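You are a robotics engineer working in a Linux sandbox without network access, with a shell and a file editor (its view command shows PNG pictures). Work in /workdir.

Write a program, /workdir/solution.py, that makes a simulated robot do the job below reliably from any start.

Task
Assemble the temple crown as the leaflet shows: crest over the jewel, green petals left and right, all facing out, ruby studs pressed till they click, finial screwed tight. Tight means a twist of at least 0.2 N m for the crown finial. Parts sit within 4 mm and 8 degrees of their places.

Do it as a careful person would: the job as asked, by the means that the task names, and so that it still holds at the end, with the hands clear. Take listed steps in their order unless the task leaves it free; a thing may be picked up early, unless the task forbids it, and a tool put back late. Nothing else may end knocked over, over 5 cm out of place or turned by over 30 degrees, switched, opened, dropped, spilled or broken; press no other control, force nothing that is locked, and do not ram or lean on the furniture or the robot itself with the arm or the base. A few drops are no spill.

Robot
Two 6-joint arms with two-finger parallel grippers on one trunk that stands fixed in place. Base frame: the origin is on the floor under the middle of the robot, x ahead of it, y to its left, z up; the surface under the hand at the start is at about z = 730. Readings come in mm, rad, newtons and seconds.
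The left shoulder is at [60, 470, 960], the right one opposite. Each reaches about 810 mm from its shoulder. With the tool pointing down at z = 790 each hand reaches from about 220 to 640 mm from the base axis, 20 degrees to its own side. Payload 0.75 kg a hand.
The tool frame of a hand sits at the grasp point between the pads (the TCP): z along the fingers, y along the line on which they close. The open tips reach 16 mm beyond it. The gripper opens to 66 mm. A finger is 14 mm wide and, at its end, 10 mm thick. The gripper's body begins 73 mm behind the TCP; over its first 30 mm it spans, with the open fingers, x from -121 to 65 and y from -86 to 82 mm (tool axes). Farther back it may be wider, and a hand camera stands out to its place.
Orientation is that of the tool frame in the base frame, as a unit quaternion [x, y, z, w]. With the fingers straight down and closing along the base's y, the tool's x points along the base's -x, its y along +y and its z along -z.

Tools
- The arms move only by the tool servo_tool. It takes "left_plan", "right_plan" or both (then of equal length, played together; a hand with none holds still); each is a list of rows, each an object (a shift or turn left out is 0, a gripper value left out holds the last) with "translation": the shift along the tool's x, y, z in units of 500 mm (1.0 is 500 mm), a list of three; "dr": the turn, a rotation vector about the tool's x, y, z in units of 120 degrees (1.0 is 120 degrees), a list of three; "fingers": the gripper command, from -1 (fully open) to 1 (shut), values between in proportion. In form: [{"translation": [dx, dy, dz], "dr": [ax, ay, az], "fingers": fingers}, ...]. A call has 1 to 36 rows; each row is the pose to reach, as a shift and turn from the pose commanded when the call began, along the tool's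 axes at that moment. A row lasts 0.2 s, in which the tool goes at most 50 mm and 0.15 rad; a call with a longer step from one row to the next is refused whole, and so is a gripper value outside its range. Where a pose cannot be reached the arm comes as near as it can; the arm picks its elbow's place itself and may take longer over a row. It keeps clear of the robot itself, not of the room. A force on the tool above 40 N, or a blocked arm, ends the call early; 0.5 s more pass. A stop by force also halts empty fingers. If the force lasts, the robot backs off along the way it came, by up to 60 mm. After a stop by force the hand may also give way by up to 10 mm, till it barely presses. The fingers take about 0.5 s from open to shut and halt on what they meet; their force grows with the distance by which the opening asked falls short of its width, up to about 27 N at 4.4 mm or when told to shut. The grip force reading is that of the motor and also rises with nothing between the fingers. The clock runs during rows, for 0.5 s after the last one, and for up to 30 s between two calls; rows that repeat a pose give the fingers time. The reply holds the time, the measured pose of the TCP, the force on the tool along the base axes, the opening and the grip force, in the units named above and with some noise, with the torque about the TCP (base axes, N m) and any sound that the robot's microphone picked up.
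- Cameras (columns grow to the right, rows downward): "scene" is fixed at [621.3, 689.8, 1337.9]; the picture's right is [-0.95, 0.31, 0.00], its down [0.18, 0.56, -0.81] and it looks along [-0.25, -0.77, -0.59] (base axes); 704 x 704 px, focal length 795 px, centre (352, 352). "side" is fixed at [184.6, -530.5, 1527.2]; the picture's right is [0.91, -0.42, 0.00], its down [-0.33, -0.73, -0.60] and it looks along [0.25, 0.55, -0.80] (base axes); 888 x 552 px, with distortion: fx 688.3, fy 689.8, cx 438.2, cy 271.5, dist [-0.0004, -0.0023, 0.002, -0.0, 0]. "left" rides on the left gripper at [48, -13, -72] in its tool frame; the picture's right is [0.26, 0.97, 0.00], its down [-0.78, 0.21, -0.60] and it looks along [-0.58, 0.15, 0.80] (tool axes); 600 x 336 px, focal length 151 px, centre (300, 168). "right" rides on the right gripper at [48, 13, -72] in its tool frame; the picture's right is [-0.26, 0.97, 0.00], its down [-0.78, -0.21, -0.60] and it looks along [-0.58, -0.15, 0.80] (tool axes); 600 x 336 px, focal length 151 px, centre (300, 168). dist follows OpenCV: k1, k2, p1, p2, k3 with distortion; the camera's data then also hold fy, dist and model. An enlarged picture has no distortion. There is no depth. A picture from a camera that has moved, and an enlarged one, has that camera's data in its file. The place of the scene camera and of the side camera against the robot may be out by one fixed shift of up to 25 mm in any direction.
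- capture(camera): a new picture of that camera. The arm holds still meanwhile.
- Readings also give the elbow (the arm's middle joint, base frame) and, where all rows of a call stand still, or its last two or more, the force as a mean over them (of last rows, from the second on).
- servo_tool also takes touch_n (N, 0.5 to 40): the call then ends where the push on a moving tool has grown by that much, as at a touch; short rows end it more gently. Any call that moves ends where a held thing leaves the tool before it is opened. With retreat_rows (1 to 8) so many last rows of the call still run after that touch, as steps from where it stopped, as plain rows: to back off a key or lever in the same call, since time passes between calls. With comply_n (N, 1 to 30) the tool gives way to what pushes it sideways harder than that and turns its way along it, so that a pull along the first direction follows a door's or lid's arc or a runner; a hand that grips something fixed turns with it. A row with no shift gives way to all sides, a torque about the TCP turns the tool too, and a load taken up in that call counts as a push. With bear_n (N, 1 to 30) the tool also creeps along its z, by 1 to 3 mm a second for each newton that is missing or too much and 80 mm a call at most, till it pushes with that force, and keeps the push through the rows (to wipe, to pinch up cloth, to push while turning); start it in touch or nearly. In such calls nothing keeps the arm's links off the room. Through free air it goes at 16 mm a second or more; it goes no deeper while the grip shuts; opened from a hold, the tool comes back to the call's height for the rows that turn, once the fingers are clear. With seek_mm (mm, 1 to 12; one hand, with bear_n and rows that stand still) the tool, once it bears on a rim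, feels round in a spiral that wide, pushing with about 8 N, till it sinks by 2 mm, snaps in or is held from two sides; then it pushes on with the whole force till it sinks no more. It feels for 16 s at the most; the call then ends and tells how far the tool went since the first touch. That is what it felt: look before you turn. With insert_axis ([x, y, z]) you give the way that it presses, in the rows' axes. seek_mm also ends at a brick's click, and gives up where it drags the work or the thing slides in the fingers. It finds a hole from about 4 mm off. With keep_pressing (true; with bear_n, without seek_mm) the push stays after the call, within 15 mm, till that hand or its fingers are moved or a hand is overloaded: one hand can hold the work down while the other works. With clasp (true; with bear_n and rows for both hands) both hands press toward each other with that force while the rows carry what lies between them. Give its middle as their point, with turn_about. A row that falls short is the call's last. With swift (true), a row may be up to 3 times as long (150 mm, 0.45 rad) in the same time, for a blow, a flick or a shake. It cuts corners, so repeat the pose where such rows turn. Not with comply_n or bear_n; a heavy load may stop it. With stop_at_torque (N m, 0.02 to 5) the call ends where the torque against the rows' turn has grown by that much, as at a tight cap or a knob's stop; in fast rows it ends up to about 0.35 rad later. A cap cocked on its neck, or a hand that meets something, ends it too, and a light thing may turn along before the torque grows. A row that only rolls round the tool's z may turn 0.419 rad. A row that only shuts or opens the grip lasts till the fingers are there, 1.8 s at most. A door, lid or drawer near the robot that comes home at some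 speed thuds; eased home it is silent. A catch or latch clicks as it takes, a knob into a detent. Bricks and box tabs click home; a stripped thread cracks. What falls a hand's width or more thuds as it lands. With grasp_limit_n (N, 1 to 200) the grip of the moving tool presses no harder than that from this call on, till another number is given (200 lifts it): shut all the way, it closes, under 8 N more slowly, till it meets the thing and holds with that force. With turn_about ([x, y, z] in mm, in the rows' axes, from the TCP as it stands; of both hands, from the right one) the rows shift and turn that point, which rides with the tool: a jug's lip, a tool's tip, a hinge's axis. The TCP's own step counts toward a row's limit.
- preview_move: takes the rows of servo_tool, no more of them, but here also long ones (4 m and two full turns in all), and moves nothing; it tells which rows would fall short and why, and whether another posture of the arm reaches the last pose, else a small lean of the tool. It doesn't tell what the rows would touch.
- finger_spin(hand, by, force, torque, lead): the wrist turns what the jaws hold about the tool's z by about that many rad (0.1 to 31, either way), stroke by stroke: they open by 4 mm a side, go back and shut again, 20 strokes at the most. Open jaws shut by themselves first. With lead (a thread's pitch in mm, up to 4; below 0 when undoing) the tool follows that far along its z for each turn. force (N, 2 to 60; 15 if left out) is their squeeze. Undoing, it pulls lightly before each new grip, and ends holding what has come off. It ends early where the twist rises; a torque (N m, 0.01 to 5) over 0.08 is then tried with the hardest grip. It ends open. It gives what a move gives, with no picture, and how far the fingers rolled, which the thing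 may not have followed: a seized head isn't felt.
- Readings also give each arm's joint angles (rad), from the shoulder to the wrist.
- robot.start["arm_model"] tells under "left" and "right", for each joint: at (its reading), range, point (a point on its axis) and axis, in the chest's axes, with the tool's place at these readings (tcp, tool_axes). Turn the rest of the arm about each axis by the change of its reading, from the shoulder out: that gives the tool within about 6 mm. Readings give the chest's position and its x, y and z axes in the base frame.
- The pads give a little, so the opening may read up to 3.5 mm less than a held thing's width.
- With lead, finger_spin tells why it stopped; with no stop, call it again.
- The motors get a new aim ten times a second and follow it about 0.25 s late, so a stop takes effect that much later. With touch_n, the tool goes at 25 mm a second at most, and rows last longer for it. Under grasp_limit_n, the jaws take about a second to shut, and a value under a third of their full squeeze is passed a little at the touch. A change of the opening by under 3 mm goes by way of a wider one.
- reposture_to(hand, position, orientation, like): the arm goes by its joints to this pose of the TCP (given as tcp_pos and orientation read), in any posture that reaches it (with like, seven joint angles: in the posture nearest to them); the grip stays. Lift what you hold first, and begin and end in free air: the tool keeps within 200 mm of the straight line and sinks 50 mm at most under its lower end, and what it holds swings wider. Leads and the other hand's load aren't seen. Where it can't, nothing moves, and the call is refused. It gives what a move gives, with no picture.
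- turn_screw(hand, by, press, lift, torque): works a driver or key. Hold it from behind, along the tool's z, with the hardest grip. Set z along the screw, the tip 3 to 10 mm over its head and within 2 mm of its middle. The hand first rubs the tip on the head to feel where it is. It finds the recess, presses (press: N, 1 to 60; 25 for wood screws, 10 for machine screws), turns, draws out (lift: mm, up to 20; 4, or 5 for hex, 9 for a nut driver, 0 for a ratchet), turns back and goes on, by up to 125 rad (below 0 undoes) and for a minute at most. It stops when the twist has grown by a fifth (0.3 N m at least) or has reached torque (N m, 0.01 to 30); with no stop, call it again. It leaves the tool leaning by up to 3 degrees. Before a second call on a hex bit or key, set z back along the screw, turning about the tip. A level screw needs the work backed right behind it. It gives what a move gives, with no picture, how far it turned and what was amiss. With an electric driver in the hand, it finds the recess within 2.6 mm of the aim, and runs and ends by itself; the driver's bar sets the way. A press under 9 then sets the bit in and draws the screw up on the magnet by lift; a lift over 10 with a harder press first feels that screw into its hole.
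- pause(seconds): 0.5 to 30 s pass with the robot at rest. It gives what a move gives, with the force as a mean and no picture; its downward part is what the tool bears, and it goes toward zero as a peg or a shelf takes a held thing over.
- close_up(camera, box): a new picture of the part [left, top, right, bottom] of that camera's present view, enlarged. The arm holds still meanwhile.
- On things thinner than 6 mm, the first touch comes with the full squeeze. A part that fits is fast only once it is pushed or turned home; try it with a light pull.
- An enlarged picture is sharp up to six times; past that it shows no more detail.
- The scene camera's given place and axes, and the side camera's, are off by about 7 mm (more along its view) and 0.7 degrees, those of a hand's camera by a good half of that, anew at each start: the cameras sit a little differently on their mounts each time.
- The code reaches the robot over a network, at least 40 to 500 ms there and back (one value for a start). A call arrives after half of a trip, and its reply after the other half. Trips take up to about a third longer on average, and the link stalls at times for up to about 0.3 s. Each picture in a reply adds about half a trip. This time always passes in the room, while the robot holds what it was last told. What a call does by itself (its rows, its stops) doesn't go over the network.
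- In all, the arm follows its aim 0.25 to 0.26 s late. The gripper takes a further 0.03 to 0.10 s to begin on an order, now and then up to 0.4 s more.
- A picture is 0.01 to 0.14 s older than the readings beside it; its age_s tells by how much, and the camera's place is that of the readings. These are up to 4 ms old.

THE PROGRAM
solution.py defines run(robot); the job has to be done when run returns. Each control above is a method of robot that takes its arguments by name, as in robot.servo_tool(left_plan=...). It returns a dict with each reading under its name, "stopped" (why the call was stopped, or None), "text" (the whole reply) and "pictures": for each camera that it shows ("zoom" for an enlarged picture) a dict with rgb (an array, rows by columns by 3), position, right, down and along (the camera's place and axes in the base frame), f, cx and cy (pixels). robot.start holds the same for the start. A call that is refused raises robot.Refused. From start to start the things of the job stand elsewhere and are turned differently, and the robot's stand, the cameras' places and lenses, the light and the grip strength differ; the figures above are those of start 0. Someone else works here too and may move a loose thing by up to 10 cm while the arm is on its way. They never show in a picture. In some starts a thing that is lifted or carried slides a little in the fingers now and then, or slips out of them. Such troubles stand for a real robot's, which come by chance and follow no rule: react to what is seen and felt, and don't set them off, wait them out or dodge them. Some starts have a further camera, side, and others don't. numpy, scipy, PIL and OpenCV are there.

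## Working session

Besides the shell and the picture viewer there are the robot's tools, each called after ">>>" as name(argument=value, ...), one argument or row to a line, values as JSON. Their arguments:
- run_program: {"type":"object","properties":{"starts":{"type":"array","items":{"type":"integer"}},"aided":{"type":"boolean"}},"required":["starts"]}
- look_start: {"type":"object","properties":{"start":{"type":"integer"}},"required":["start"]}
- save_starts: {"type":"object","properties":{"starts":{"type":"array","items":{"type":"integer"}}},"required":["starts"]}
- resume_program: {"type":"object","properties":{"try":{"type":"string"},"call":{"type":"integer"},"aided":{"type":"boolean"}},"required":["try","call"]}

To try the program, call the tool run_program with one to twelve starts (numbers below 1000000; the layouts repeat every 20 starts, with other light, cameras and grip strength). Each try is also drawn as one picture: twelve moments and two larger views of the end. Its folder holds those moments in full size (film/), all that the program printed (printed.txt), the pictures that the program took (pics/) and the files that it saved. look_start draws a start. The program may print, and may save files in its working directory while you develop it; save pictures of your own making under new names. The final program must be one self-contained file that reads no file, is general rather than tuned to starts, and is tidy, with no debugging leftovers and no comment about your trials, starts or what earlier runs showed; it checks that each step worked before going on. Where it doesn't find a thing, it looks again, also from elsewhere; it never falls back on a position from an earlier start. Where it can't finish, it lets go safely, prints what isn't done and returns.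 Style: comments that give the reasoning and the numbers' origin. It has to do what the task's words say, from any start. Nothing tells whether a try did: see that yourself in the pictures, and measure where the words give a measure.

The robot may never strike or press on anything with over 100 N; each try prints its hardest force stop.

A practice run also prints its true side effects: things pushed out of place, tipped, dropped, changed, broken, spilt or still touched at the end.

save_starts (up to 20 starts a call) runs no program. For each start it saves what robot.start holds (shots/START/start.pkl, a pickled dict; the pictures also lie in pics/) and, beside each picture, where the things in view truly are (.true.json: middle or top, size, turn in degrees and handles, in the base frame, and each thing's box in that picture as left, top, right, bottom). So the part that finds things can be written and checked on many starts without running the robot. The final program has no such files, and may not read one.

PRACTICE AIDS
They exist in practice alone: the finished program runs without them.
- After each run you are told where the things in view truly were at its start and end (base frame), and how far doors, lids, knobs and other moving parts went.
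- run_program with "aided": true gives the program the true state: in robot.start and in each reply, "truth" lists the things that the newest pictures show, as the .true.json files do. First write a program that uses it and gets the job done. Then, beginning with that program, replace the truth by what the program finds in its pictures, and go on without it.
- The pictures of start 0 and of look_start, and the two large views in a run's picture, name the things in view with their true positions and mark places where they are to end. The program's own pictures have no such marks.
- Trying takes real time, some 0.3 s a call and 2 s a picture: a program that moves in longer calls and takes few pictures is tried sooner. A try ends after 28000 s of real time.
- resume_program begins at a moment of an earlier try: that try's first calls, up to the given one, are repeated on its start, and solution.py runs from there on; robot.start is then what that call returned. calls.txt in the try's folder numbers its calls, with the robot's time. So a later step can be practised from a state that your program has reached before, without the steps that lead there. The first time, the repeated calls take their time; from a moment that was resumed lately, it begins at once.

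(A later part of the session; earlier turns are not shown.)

View /workdir/v/a.png

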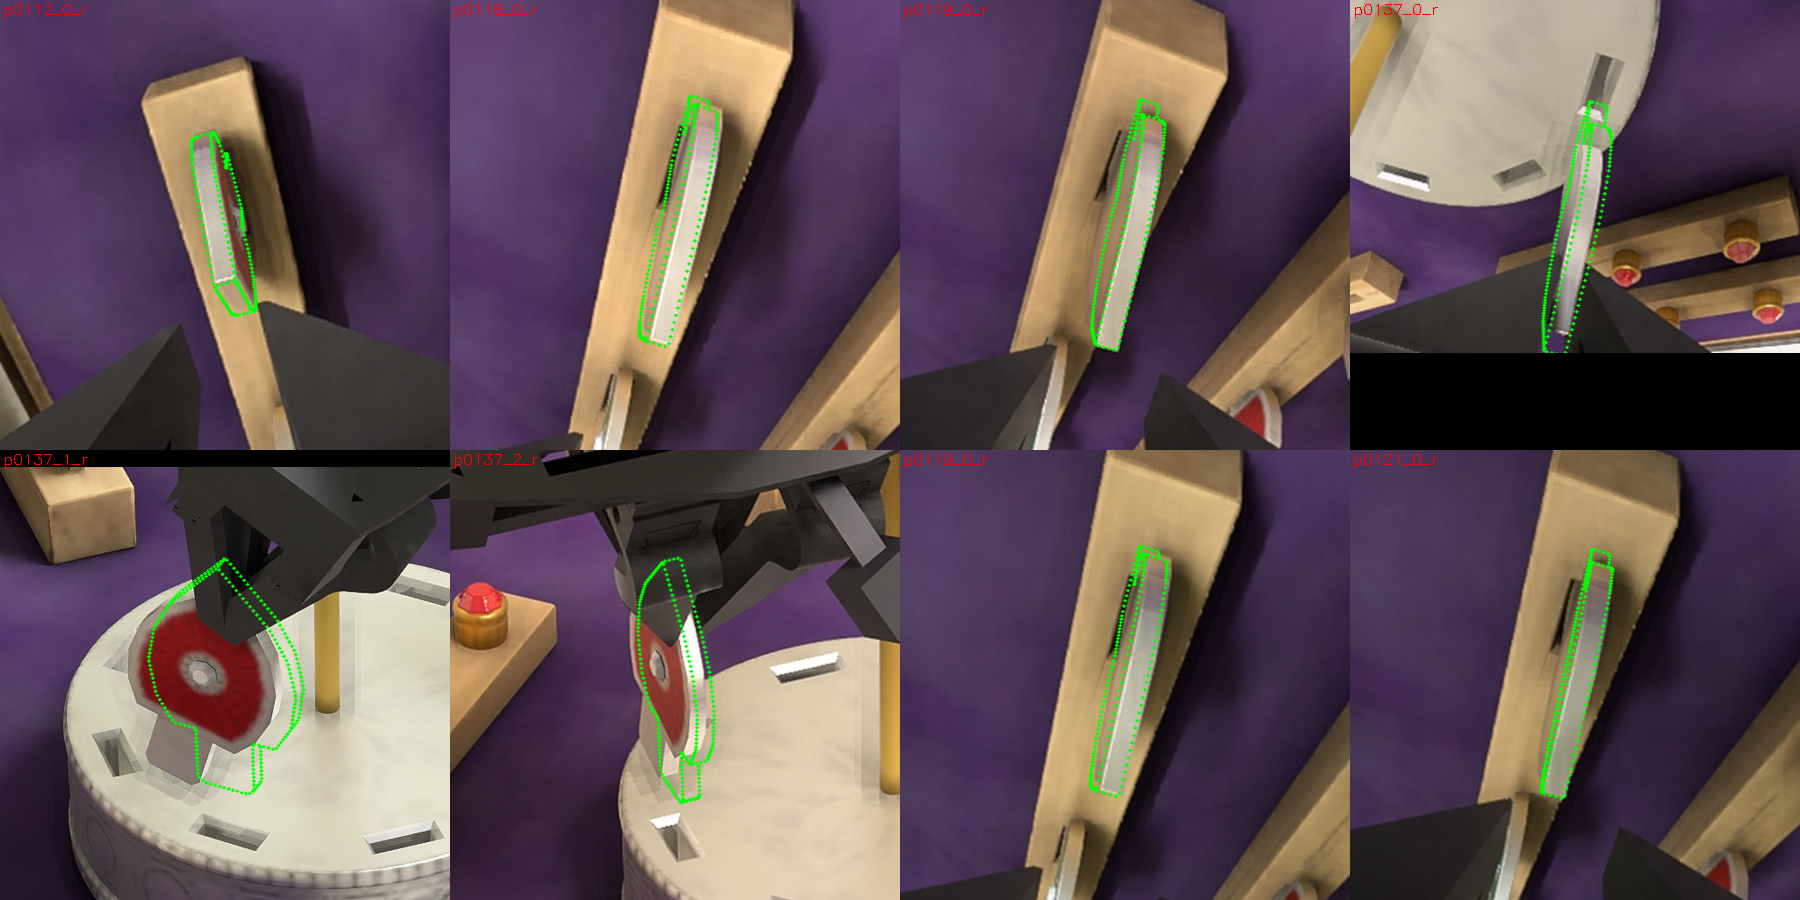

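```bash
cd /workdir; wc -l src/*.py dev/*.py
```

```text
  120 src/a_geom.py
  192 src/b_vision.py
  107 src/c_shape.py
  107 src/d_tray.py
   24 src/e_hand.py
  261 src/f_arm.py
  116 src/g_parts.py
  144 src/h_plan.py
  170 src/i_room.py
   42 src/j_finder.py
   96 src/k_handling.py
   36 dev/hooks.py
   81 dev/lib.py
   30 dev/mock.py
   85 dev/off.py
   17 dev/patch.py
   48 dev/x1.py
   31 dev/x2.py
   23 dev/x3.py
  120 dev/x4.py
   26 dev/x5.py
   43 dev/x6.py
   14 dev/x7.py
 1933 total
```

```bash
cd /workdir; cat src/a_geom.py src/b_vision.py src/c_shape.py
```

```text
"""Assembles the temple crown in the order of its leaflet.

All work is done in the tray frame: its origin is on the mat under the spindle, x points from the
jewel to the halo slot, z up; lengths are in mm.  The readings of the arms are off by degrees, so
each arm first calibrates itself by looking at the tray, whose measures are known.
"""
import copy
import itertools

import cv2
import numpy as np
from scipy.optimize import least_squares
from scipy.sparse.csgraph import dijkstra
from scipy.spatial import ConvexHull
from scipy.spatial.transform import Rotation

X, Y, Z = np.eye(3)
DEG = np.pi / 180


class Trouble(Exception):
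    """A step didn't come out as it should."""


# ---------------------------------------------------------------------------------------------
# Poses: 4 x 4 matrices
# ---------------------------------------------------------------------------------------------

def unit(v):
    return v / np.maximum(np.linalg.norm(v, axis=-1, keepdims=True), 1e-9)


def norm(v):
    return float(np.linalg.norm(v))


def rot(v):
    return cv2.Rodrigues(np.asarray(v, float))[0]


def rotvec(R):
    return Rotation.from_matrix(R).as_rotvec()


def plane_turn(a, i, j):
    """Rotations by the angles a (one or many) that carry axis i toward axis j."""
    R = np.zeros(np.shape(a) + (3, 3)) + np.eye(3)
    R[..., i, i] = R[..., j, j] = np.cos(a)
    R[..., j, i], R[..., i, j] = np.sin(a), -np.sin(a)
    return R


def rx(a):
    return plane_turn(a, 1, 2)


def ry(a):
    return plane_turn(a, 2, 0)


def rz(a):
    return plane_turn(a, 0, 1)


def pose(p=(0, 0, 0), R=np.eye(3)):
    T = np.zeros(np.broadcast_shapes(np.shape(p)[:-1], R.shape[:-2]) + (4, 4))
    T[..., :3, :3], T[..., :3, 3], T[..., 3, 3] = R, p, 1
    return T


def small(x):
    """The pose for a shift x[:3] and a rotation vector x[3:6]."""
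    return pose(x[:3], rot(x[3:6]))


def inv(T):
    R = np.swapaxes(T[..., :3, :3], -1, -2)
    return pose(-(R @ T[..., :3, 3:])[..., 0], R)


def apply(T, P):
    return np.asarray(P, float) @ T[:3, :3].T + T[:3, 3]


def shifted(T, d):
    return pose(T[..., :3, 3] + d, T[..., :3, :3])


def turned(T, w, about):
    """T after a turn by the rotation vector w about a point."""
    R = rot(w)
    return pose(about + R @ (T[:3, 3] - about), R @ T[:3, :3])


def gap(A, B):
    """Shift and rotation vector that lead from A to B, along the outer axes."""
    turn = B[..., :3, :3] @ np.swapaxes(A[..., :3, :3], -1, -2)
    return np.concatenate([B[..., :3, 3] - A[..., :3, 3], rotvec(turn)], -1)


def between(A, B, t):
    d = gap(A, B) * t
    return pose(A[:3, 3] + d[:3], rot(d[3:]) @ A[:3, :3])


def heading(a):
    return np.stack([np.cos(a), np.sin(a), np.zeros_like(a)], -1)


def leaning(yaw, lean):
    """Tool axes with the closing line level and the camera toward `yaw`.

    A positive lean moves the wrist toward the camera's side, which brings the camera down."""
    return rz(yaw) @ ry(lean) @ np.diag([1.0, -1, -1])


def wrap(a, period=2 * np.pi):
    return (a + period / 2) % period - period / 2


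# ---------------------------------------------------------------------------------------------
# Pictures and the fitting of outlines to them
# ---------------------------------------------------------------------------------------------

class View:
    """A picture with the pose T of its camera (x right, y down, z along the view)."""

    def __init__(self, picture, T=None):
        self.rgb = np.asarray(picture["rgb"])
        self.solids = []  # (owner, shape, pose) of all that may stand in the way of sight
        u, _, vt = np.linalg.svd(np.array([picture[k] for k in ("right", "down", "along")]).T)
        self.told = pose(picture["position"], u @ vt)
        self.T = self.told if T is None else T
        self.f = picture["f"]
        self.c = np.array([picture["cx"], picture["cy"]]) - 0.5  # pixel centres are whole numbers
        self.size = np.array(self.rgb.shape[1::-1])

    @property
    def eye(self):
        return self.T[:3, 3]

    def at(self, T):
        other = copy.copy(self)
        other.T = T
        return other

    def local(self, P):
        return (np.asarray(P, float) - self.eye) @ self.T[:3, :3]

    def project(self, P):
        d = self.local(P)
        return d[..., :2] / np.maximum(d[..., 2:], 1e-3) * self.f + self.c

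    def ray(self, u):
        u = (np.asarray(u, float) - self.c) / self.f
        return np.concatenate([u, np.ones_like(u[..., :1])], -1) @ self.T[:3, :3].T

    def on_level(self, u, z):
        d = self.ray(u)
        return self.eye + d * (z - self.eye[2]) / np.minimum(d[..., 2:], -1e-6)

    def sees(self, P, margin=3):
        u = self.project(P)
        return (self.local(P)[..., 2] > 10) & np.all((u > margin) & (u < self.size - 1 - margin), -1)

    def shows(self, P, but=(), margin=3):
        """Which points are in the picture and not behind anything, the owners `but` left aside."""
        shown = self.sees(P, margin)
        for owner, shape, T in self.solids:
            if owner not in but and shown.any():
                shown[shown] = ~shape.hides(T, self.eye, P[shown])
        return shown

    def colours(self, P):
        return sample(self.rgb, self.project(P)[None])[0].astype(np.float32)


def sample(image, u):
    u = u.astype(np.float32)
    return cv2.remap(image, u[..., 0], u[..., 1], cv2.INTER_LINEAR, borderMode=cv2.BORDER_REPLICATE)


def log_colours(rgb):
    """log(red / green) and log(blue / green), which shade leaves alone; +8 calms the dark noise."""
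    r, g, b = np.moveaxis(np.log(np.asarray(rgb, np.float32) + 8), -1, 0)
    return r - g, b - g


def ramp(v, low, high):
    return np.clip((v - low) / (high - low), 0, 1)


def purple(rgb):
    """1 on the mat (log colours about 0.4 and 0.7), 0 on wood, gold and white."""
    r, b = log_colours(rgb)
    return ramp(np.minimum(b, 2 * r + 0.1), 0.15, 0.4)


# An outline is an array with a row for each point: place (3), direction of the edge (3), outward
# direction (3), and the kind of edge.
ON_MAT, ANY = 0, 1


def rows(P, along, out, kind):
    P = np.asarray(P, float)
    return np.c_[P, np.broadcast_to(along, P.shape), np.broadcast_to(out, P.shape), np.full(len(P), kind)]


def line(a, b, n, out, kind):
    a, b = np.asarray(a, float), np.asarray(b, float)
    return rows(a + (b - a) * (np.arange(n)[:, None] + 0.5) / n, unit(b - a), out, kind)


def circle(centre, radius, n, kind):
    a = np.arange(n) * 2 * np.pi / n
    out = np.c_[np.cos(a), np.sin(a), 0 * a]
    return rows(centre + radius * out, np.cross(Z, out), out, kind)


def placed(T, E):
    R = T[:3, :3].T
    return np.c_[apply(T, E[:, :3]), E[:, 3:6] @ R, E[:, 6:9] @ R, E[:, 9]]


def edge_normals(view, E):
    u = view.project(E[:, :3])
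    t = unit(view.project(E[:, :3] + 0.05 * E[:, 3:6]) - u)
    n = np.c_[t[:, 1], -t[:, 0]]
    outward = ((view.project(E[:, :3] + 0.05 * E[:, 6:9]) - u) * n).sum(1)
    return u, n * np.where(outward < 0, -1, 1)[:, None]


def find_edges(view, E, reach):
    """Searches across each outline point for its edge: pixel, normal, and whether one was found."""
    u, n = edge_normals(view, E)
    s = np.arange(-reach - 3, reach + 3.01, 0.5)
    image = view.rgb.astype(np.float32)
    across = u[:, None] + s[:, None] * n[:, None]
    along = np.c_[-n[:, 1], n[:, 0]][:, None]
    profile = sum(sample(image, across + k * along) for k in (-1, 0, 1)) / 3
    fall = np.zeros_like(profile)
    fall[:, 1:-1] = profile[:, :-2] - profile[:, 2:]
    mat = purple(profile)
    meets_mat = np.zeros_like(mat)
    meets_mat[:, 4:-4] = mat[:, 8:] * (1 - mat[:, :-8]) * (profile[:, :-8, 0] > profile[:, 8:, 0])
    on_mat = E[:, 9:] == ON_MAT
    strength = np.where(on_mat, fall[..., 1], np.sqrt((fall ** 2).mean(-1)))
    peak = np.zeros_like(strength)
    middle = strength[:, 6:-6]
    peak[:, 6:-6] = np.maximum(middle, 0) * (middle >= strength[:, 5:-7]) * (middle > strength[:, 7:-5])
    peak *= ~on_mat | (meets_mat > 0.4)
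    i = (np.sqrt(peak) * np.exp(-0.5 * (s / reach) ** 2)).argmax(1).clip(1, len(s) - 2)
    k = np.arange(len(u))
    a, b, c = (strength[k, i + j] for j in (-1, 0, 1))
    offset = s[i] + 0.5 * np.clip(0.5 * (a - c) / np.minimum(a - 2 * b + c, -1e-6), -0.5, 0.5)
    return u + n * offset[:, None], n, peak[k, i] > 6  # the grain gives steps of up to 6 levels


class Fit:
    """Pose T of a thing, its information (outer axes), and how many outline points agree."""

    def __init__(self, T, information, hits, sought):
        self.T, self.information, self.hits = T, information, hits
        self.share = hits / max(sought, 1)


def fit_outline(views, outline, T, reaches, prior, owners=()):
    """Moves the pose T until outline(eye in the thing's frame) lies on the pictures' edges.

    reaches: how far each round searches, in pixels.  prior: information that holds T where it is.
    owners: the things that the outline belongs to."""
    start, information, hits, sought = T, prior, 0, 0
    for reach in reaches:
        found, sought = [], 0
        for view in views:
            model = outline(apply(inv(T), view.eye))
            E = placed(T, model)
            seen = view.shows(E[:, :3], owners)
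            if seen.any():
                u, n, ok = find_edges(view, E[seen], reach)
                found.append((view, model[seen][ok, :3], u[ok], n[ok]))
                sought += seen.sum()
        if sum(len(f[1]) for f in found) < 6:
            return Fit(T, prior, 0, sought)
        for scale in (reach / 2, reach / 3, reach / 4, reach / 4):
            J, r = [], []
            for view, points, u, n in found:
                P = apply(T, points)
                d = view.local(P)
                slope = np.c_[n, -(n * d[:, :2]).sum(1) / d[:, 2]] * view.f / d[:, 2:] @ view.T[:3, :3].T
                J.append(np.c_[slope, np.cross(P - T[:3, 3], slope)])
                r.append(((u - view.project(P)) * n).sum(1))
            J, r = np.vstack(J), np.concatenate(r)
            weight = 1 / (1 + (r / max(scale, 0.4)) ** 2) / max(scale, 1) ** 2
            information = J.T @ (J * weight[:, None]) + prior
            step = np.linalg.solve(information, J.T @ (r * weight) - prior @ gap(start, T))
            T = pose(T[:3, 3] + step[:3], rot(step[3:]) @ T[:3, :3])
        hits = int((np.abs(r) < max(1.0, reach / 3)).sum())
    return Fit(T, information, hits, sought)


def belief(mm, degrees):
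    """Information for a pose that is known to so many mm and degrees (one value or three each)."""
    return np.diag(1 / np.r_[np.ones(3) * mm, np.ones(3) * np.asarray(degrees) * DEG] ** 2)


def belief_for(T, information, frame):
    """Information for the pose T, from one that is given in the axes and about the origin of a frame."""
    back = frame[:3, :3].T
    lever = np.cross(np.eye(3), frame[:3, 3] - T[:3, 3]).T
    M = np.block([[back, back @ lever], [np.zeros((3, 3)), back]])
    return M.T @ information @ M
# ---------------------------------------------------------------------------------------------
# Shapes: unions of convex pieces, which give outlines, hide things and stand in the way
# ---------------------------------------------------------------------------------------------

def box(x, y, z):
    return np.array(list(itertools.product(x, y, z)), float)


def plate(profile, thickness=4.0):
    """Corners of a flat piece across x, from (half width, z) pairs."""
    return np.vstack([box((-thickness / 2, thickness / 2), (-w, w), [z]) for w, z in profile])


def lathe(profile, sides=40):
    """Corners of a piece that is round about z, from (radius, z) pairs."""
    return np.vstack([r * heading(np.arange(sides) * 2 * np.pi / sides) + z * Z for r, z in profile])


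def depth_outside(planes, P):
    """How far points are outside a convex piece (a little less off its edges); below 0 inside."""
    return (P @ planes[:, :3].T + planes[:, 3]).max(-1)


def passage(planes, start, way):
    """Where the lines start + t * way enter and leave a convex piece; they miss it unless in this order."""
    speed = way @ planes[:, :3].T
    speed = np.where(np.abs(speed) < 1e-9, 1e-9, speed)
    t = -(start @ planes[:, :3].T + planes[:, 3]) / speed
    return np.where(speed < 0, t, -np.inf).max(-1), np.where(speed > 0, t, np.inf).min(-1)


def crosses(planes, eye, P):
    """Which sight lines from the eye to the points go through a convex piece."""
    enters, leaves = passage(planes, eye, P - eye)
    return np.maximum(enters, 0) < np.minimum(leaves, 1)


def scatter(triangles, spacing):
    """Points all over these triangles."""
    points = []
    for corners in triangles:
        n = int(np.ptp(corners, axis=0).max() / spacing) + 1
        points.append(np.array([(i, j, n - i - j) for i in range(n + 1) for j in range(n + 1 - i)]) @ corners / n)
    return np.vstack(points)


class Shape:
    """pieces: corner points of each convex piece.  marks: outline rows of holes and slots in faces
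    that look along +z, or along -z where they lie at the very bottom.  spacing: of the outline's
    points.  blur: how far beyond its model the real thing may hide something."""

    def __init__(self, pieces, marks=np.zeros((0, 10)), spacing=2.0, blur=0.5):
        self.pieces, self.planes, self.marks, self.blur = pieces, [], marks, blur
        edges, faces, owners, surface = [], [], [], []
        for index, corners in enumerate(pieces):
            hull = ConvexHull(corners)
            self.planes.append(np.unique(hull.equations.round(4), axis=0))
            for i, k in itertools.product(range(len(hull.simplices)), range(3)):
                j = hull.neighbors[i, k]
                a, b = corners[np.delete(hull.simplices[i], k)]
                n1, n2 = hull.equations[[i, j], :3]
                if i < j and n1 @ n2 < 0.9999:
                    count = int(norm(b - a) / spacing) + 1
                    edges.append(line(a, b, count, unit(n1 + n2), ANY))
                    faces += [(n1, n2)] * count
                    owners += [index] * count
            surface.append(scatter(corners[hull.simplices], 2 * spacing))
        edges, faces, owners = np.vstack(edges), np.array(faces), np.array(owners)
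        # An edge that runs along or into another piece isn't one of the whole.
        free = np.all([(owners == i) | (depth_outside(planes, edges[:, :3]) > 0.2)
                       for i, planes in enumerate(self.planes)], 0)
        self.edges, self.faces, self.owners = edges[free], faces[free], owners[free]
        self.sharp = (self.faces[:, 0] * self.faces[:, 1]).sum(1) < np.cos(35 * DEG)
        points = np.vstack(pieces + surface)
        self.points = points[np.unique((points / (2 * spacing)).round(), axis=0, return_index=True)[1]]
        self.low, self.high = points.min(0), points.max(0)
        self.middle = (self.low + self.high) / 2
        self.radius = np.linalg.norm(points - self.middle, axis=1).max()

    def outline(self, eye):
        """The contour, the sharp edges and the marks that show from there."""
        facing = np.einsum("nij,nj->ni", self.faces, eye - self.edges[:, :3]) > 0
        shown = (facing[:, 0] != facing[:, 1]) | (facing[:, 0] & self.sharp)
        up = np.where(self.marks[:, 2] > self.low[2], 1, -1)
        marks = self.marks[up * unit(eye - self.marks[:, :3])[:, 2] > 0.15]
        E, owners = np.vstack([self.edges[shown], marks]), np.r_[self.owners[shown], [-1] * len(marks)]
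        for i, planes in enumerate(self.planes if len(self.planes) > 1 else ()):
            seen = (owners == i) | ~crosses(planes + [0, 0, 0, 0.1], eye, E[:, :3])
            E, owners = E[seen], owners[seen]
        return E

    def hides(self, T, eye, P):
        """Which points the shape at the pose T hides from the eye."""
        back = inv(T)
        eye, P = apply(back, eye), apply(back, P)
        way, middle = unit(P - eye), self.middle - eye
        near = np.flatnonzero(middle @ middle - (way @ middle) ** 2 < (self.radius + self.blur) ** 2)
        hidden = np.zeros(len(P), bool)
        for planes in self.planes if len(near) else ():
            # Stopping 3 mm short leaves the points in sight that merely lie on the shape.
            hidden[near] |= crosses(planes - [0, 0, 0, self.blur], eye, P[near] - 3 * way[near])
        return hidden

    def distance(self, P):
        """How far the nearest of these points (in the shape's frame) is from it; 40 mm at most."""
        P = P[np.linalg.norm(P - self.middle, axis=1) < self.radius + 40]
        return min(depth_outside(planes, P).min(initial=40.0) for planes in self.planes)
```

```bash
cd /workdir; cat src/d_tray.py src/e_hand.py src/g_parts.py
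```

```text
# ---------------------------------------------------------------------------------------------
# The tray.  All measures come from outlines fitted to many pictures.
# ---------------------------------------------------------------------------------------------

BASE_RADIUS, BASE_TOP, SLOT_RADIUS = 62.0, 36.0, 52.0
SPINDLE_RADIUS, SPINDLE_TOP = 3.0, 171.0
MAT = (-119.0, 239.0, -363.6, 363.6)  # x from, x to, y from, y to
TABLE = -15.0                         # the table's level under the mat
MAT_HEIGHT = 730.0 - TABLE            # over the floor
# Racks: middle x, y, half length along x, along y, height.
RACKS = np.array([[-50, -220, 12, 95, 20], [20, -220, 12, 95, 20], [100, -160, 12, 25, 20],
                  [175, -275, 15, 30, 40], [130, 0, 11, 70, 12], [180, 0, 11, 70, 12]], float)


def rack_edges():
    """The racks' edges, each with the normals of its two faces."""
    E, faces = [], []
    for x, y, hx, hy, height in RACKS:
        half = np.array([hx, hy, (height - 1) / 2])  # the lowest mm is lost in the mat's shadow
        middle = np.array([x, y, height - half[2]])
        for k, a, b in itertools.product(range(3), (-1, 1), (-1, 1)):
            along, n1, n2 = np.eye(3)[k], a * np.eye(3)[k - 1], b * np.eye(3)[k - 2]
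            centre, reach = middle + (n1 + n2) * half, along * (half - 1)
            count = int(half[k] / 3.5) + 1
            E.append(line(centre - reach, centre + reach, count, n1 + n2, ON_MAT))
            faces += [(n1, n2)] * count
    return np.vstack(E), np.array(faces)


def flat_edges():
    """The mat's border, and the mouths of the eight slots (17 x 7 mm)."""
    x0, x1, y0, y1 = MAT
    corners = np.array([[x0, y0, -0.8], [x1, y0, -0.8], [x1, y1, -0.8], [x0, y1, -0.8]])
    border = [line(a, b, int(norm(b - a) / 14), np.cross(Z, unit(b - a)), ON_MAT)
              for a, b in zip(corners, np.roll(corners, -1, 0))]
    mouth = np.vstack([line([3.5 * s, -7, 0], [3.5 * s, 7, 0], 6, s * X, ANY) for s in (-1, 1)]
                      + [line([-2, 8.5 * s, 0], [2, 8.5 * s, 0], 3, s * Y, ANY) for s in (-1, 1)])
    return np.vstack(border), np.vstack([placed(slot(a), mouth) for a in range(0, 360, 45)])


def slot(degrees):
    """Pose of a leaf that sits in this slot of the base; a leaf shows its face along its own -x."""
    return pose(SLOT_RADIUS * heading(degrees * DEG) + BASE_TOP * Z, rz(degrees * DEG + np.pi))


RACK_EDGES, RACK_FACES = rack_edges()
MAT_BORDER, SLOT_MOUTHS = flat_edges()
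BASE_RIM = circle((BASE_TOP - 0.35) * Z, BASE_RADIUS, 90, ON_MAT)


def tray_outline(eye, bare_base=False):
    """What of the tray stands out against the mat; the slots count only while they are empty."""
    facing = np.einsum("nij,nj->ni", RACK_FACES, eye - RACK_EDGES[:, :3]) > 0
    E = [RACK_EDGES[facing[:, 0] != facing[:, 1]], MAT_BORDER]
    if bare_base:
        E += [BASE_RIM[((eye - BASE_RIM[:, :3]) * BASE_RIM[:, 6:9]).sum(1) < -10], SLOT_MOUTHS]
    return np.vstack(E)


def contrast(view, mat, E, cameras):
    """For each camera pose, how many outline points have the mat outside and none inside."""
    u, n = edge_normals(view, E)
    depth = view.local(E[:, :3])[:, 2:]
    score = 0
    for side in (1, -1):
        P = view.eye + view.ray(u + 2.5 * side * n) * depth
        d = (P - cameras[:, None, :3, 3]) @ cameras[:, :3, :3]
        score = score + side * sample(mat, d[..., :2] / np.maximum(d[..., 2:], 1) * view.f + view.c).sum(1)
    return score


def fit_tray(view, reaches, bare_base=False, prior=belief(30, 10)):
    """The view with its camera where the tray shows it to be, and the fit."""
    fit = fit_outline([view], lambda eye: tray_outline(eye, bare_base), np.eye(4), reaches, prior)
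    return view.at(inv(fit.T) @ view.T), fit


def search_tray(view, cameras, bare_base):
    """Like fit_tray, starting from the most promising of many camera poses."""
    E = tray_outline(view.eye)
    E = E[view.shows(E[:, :3], margin=-30)][::2]
    if not len(E):
        return fit_tray(view, [2])
    mat = cv2.GaussianBlur(purple(view.rgb), (0, 0), 1.5)
    score = np.concatenate([contrast(view, mat, E, cameras[i:i + 2000]) for i in range(0, len(cameras), 2000)])
    tries = []
    for _ in range(4):
        best = cameras[score.argmax()]
        tries.append(fit_tray(view.at(best), [7, 6, 5, 4, 3, 2], bare_base))
        aim = np.linalg.norm(cameras[:, :3, 3] + 300 * cameras[:, :3, 2] - best[:3, 3] - 300 * best[:3, 2], axis=1)
        score[aim < 15] = -np.inf
    return max(tries, key=lambda t: t[1].hits)


def find_tray(view):
    """A fixed camera's view in the tray frame; the tray is sought all over the arms' reach."""
    nominal = pose([370, -20, MAT_HEIGHT])
    best = None
    for yaw in np.arange(-20, 21, 5) * DEG:
        start = view.at(inv(nominal @ pose(R=rz(yaw))) @ view.told)
        cameras = np.array([shifted(start.T, [x, y, 0]) for x in range(-150, 151, 5) for y in range(-200, 201, 5)])
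        found = search_tray(start, cameras, True)
        if best is None or found[1].hits > best[1].hits:
            best = found
    return best


# ---------------------------------------------------------------------------------------------
# The hand's shape in the tool frame, measured in pictures that each hand took of the other
# ---------------------------------------------------------------------------------------------

TIP = np.array([3.0, 0, 16])  # the middle of the fingertips' ends, a little toward the camera


def finger(side):
    """The finger on the +y or -y side when shut; the cuts are at z = 16, -35, -52 and -73."""
    tip, middle = TIP + box((-5, 5), (0, 2.5 * side), [0]), box((-22, 17), (3 * side, 25 * side), [-35])
    root = box((-29, 26), (3 * side, 28 * side), (-52, -73))
    return Shape([np.vstack([tip, middle]), np.vstack([middle, root])], blur=2.5)


FINGERS = {side: finger(side) for side in (1, -1)}
# The fingers' rail and its plate, the two camera housings, and the wrist.
HAND_BODY = Shape([box((-22, 22), (-86, 86), (-73, -105)), box((-36, 36), (-50, 50), (-95, -105)),
                   box((-121, -30), (-25, 25), (-93, -160)), box((30, 65), (-25, 25), (-70, -105)),
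                   box((-40, 40), (-45, 45), (-100, -235))], spacing=5, blur=10)
LINK = Shape([box((-35, 35), (-35, 35), (-30, 330))], spacing=15, blur=10)  # upper arm or forearm


def finger_points(width):
    return np.vstack([shape.points + side * width / 2 * Y for side, shape in FINGERS.items()])
# ---------------------------------------------------------------------------------------------
# The parts, measured in close-ups.  A part's origin is where it bears when assembled.
# ---------------------------------------------------------------------------------------------

def hole(x, y, z, radius=3.5):
    return circle(np.array([x, y, z]), radius, 14, ANY)


def grip(point, R, overlap):
    """Tool pose with the axes R whose fingertips reach so far beyond a point."""
    return pose(point - R @ (TIP - overlap * Z), R)


class Kind:
    """A sort of part.  grips: (tool pose in the part's frame, width there) for each way to hold it.
    turns: in how many yaws it looks the same, 36 standing for any."""

    def __init__(self, name, shape, grips, turns=1):
        self.name, self.shape = name, shape
        self.grips, self.widths = (np.array(column) for column in zip(*grips))
        self.turns = pose(R=rz(np.arange(turns) * 2 * np.pi / turns))


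def blade(half_width, height):
    """The pointed outline that the petals and the crest share."""
    return plate(np.array([(0.7, 0), (0.92, 0.15), (1, 0.35), (0.9, 0.55), (0.66, 0.72), (0, 1)]) * [half_width, height])


def leaf(name, pieces, height):
    """A flat part with its face toward -x and a 14 x 15 mm tab, held by its faces at this height."""
    grips = [(grip(height * Z, leaning(yaw, lean), 3), 4.0)
             for yaw in (-90 * DEG, 90 * DEG) for lean in np.arange(-45, 46, 7.5) * DEG]
    return Kind(name, Shape(pieces + [plate([(5.5, -15), (7, -13.5), (7, 0)])], spacing=1.2), grips)


def across(height, width, overlap, yaws=(0,)):
    """Grips across a round part's axis, from all sides."""
    return [(grip(height * Z, leaning(yaw * DEG, lean), overlap), width)
            for yaw in yaws for lean in np.arange(-180, 180, 7.5) * DEG]


def bead(name, profile, overlap):
    """A tier or ring with a 7 mm hole down its middle, held where it is widest."""
    radius, height = max(profile)
    shape = Shape([lathe(profile)], np.vstack([hole(0, 0, 0), hole(0, 0, profile[-1][1])]))
    return Kind(name, shape, across(height, 2 * radius, overlap), 36)


STUD_CIRCLE, WIDE_SHOULDER = 33.0, 38.0
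STUD_HOLES = STUD_CIRCLE * heading(np.arange(30, 360, 60) * DEG) + WIDE_SHOULDER * Z
BASE = Kind("base", Shape([lathe([(62, 0), (62, BASE_TOP)], 60), lathe([(3, BASE_TOP), (3, SPINDLE_TOP)], 16)],
                          SLOT_MOUTHS), across(20, 124, 5))
# The leaves are held above their jewels, which end 24 mm (petals) and 32 mm (crest) over the tab.
RED_PETAL, GREEN_PETAL = leaf("red petal", [blade(18, 46)], 33), leaf("green petal", [blade(18, 46)], 33)
CREST = leaf("crest", [blade(19, 68)], 41)
HALO = leaf("halo", [plate([(48.5 * np.sin(a), 92.5 - 48.5 * np.cos(a)) for a in np.arange(0, 181, 10) * DEG]),
                     plate([(9, 0), (9, 50)])], 105)
WIDE_TIER = Kind("wide tier",
                 Shape([lathe([(44.7, 0), (45.1, 20), (44.5, 34), (42.7, WIDE_SHOULDER)], 60),
                        lathe([(20, WIDE_SHOULDER), (20, 56)])],
                       np.vstack([hole(0, 0, 56)] + [hole(*p, 4.0) for p in STUD_HOLES])),
                 [g for g in across(49, 40, 5, range(0, 60, 10)) if g[0][2, 2] < -0.6], 6)
ROUND_TIER = bead("round tier", [(19.5, 0), (24.5, 8.5), (27, 14), (27.4, 17.5), (26.3, 22.5), (23, 28), (18, 32)], 8)
RING = bead("beaded ring", [(19.3, 0), (21, 3.5), (21.6, 6.5), (21, 9.5), (19.3, 13)], 3)
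SMALL_TIER = bead("small tier", [(17.5, 0), (19, 4.5), (19.8, 10), (19.3, 15), (17, 21), (12, 27)], 5)
STUD = Kind("ruby stud", Shape([lathe([(6.5, 0), (6.5, 8.5)], 20), lathe([(5.5, 8.5), (5.5, 10.5), (3, 13.3)], 20),
                                lathe([(2.5, -7), (2.5, 0)], 12)], spacing=1.0), across(6.5, 13, 2), 36)
FINIAL = Kind("finial", Shape([lathe([(13, 0), (13, 12.5)], 30),
                               lathe([(6, 12.5), (10.3, 16.5), (11.5, 21.5), (10.3, 26.5), (5, 31)], 30),
                               lathe([(7, 31), (7, 32), (4, 34)], 20), lathe([(4, 34), (3.4, 39), (0.3, 45.5)], 16)],
                              spacing=1.5), across(8, 26, 4), 36)


class Place:
    """Where a part can sit: its pose on a carrier (None for the tray), how deep it goes in to get
    there, and the push that takes it home (N)."""

    def __init__(self, on, seat, depth=0.0, push=0.0):
        self.on, self.seat, self.depth, self.push = on, seat, depth, push

    @property
    def T(self):
        return self.seat if self.on is None else self.on.T @ self.seat


class Thing:
    """A part and where it is; one in a hand has that arm for a carrier."""

    def __init__(self, kind, place):
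        self.kind, self.shape, self.place = kind, kind.shape, place

    @property
    def T(self):
        return self.place.T

    @property
    def middle(self):
        return apply(self.T, self.shape.middle)

    def move(self, T):
        """Notes that it is at the pose T, on the same carrier."""
        self.place = copy.copy(self.place)
        self.place.seat = T if self.place.on is None else inv(self.place.on.T) @ T

    def rides_on(self, other):
        on = self.place.on
        return on is other or isinstance(on, Thing) and on.rides_on(other)


def in_rack(x, y, z, depth):
    return Place(None, pose([x, y, z]), depth)


PETAL_RACKS = [in_rack(x, y, 20, 15) for y in (-150, -220, -290) for x in (-50, 20)]
CREST_RACK, HALO_STAND = in_rack(100, -160, 20, 15), in_rack(175, -275, 20, 35)
STUD_RACKS = [in_rack(x, y, 12, 7) for x in (180, 130) for y in (-50, 0, 50)]
```

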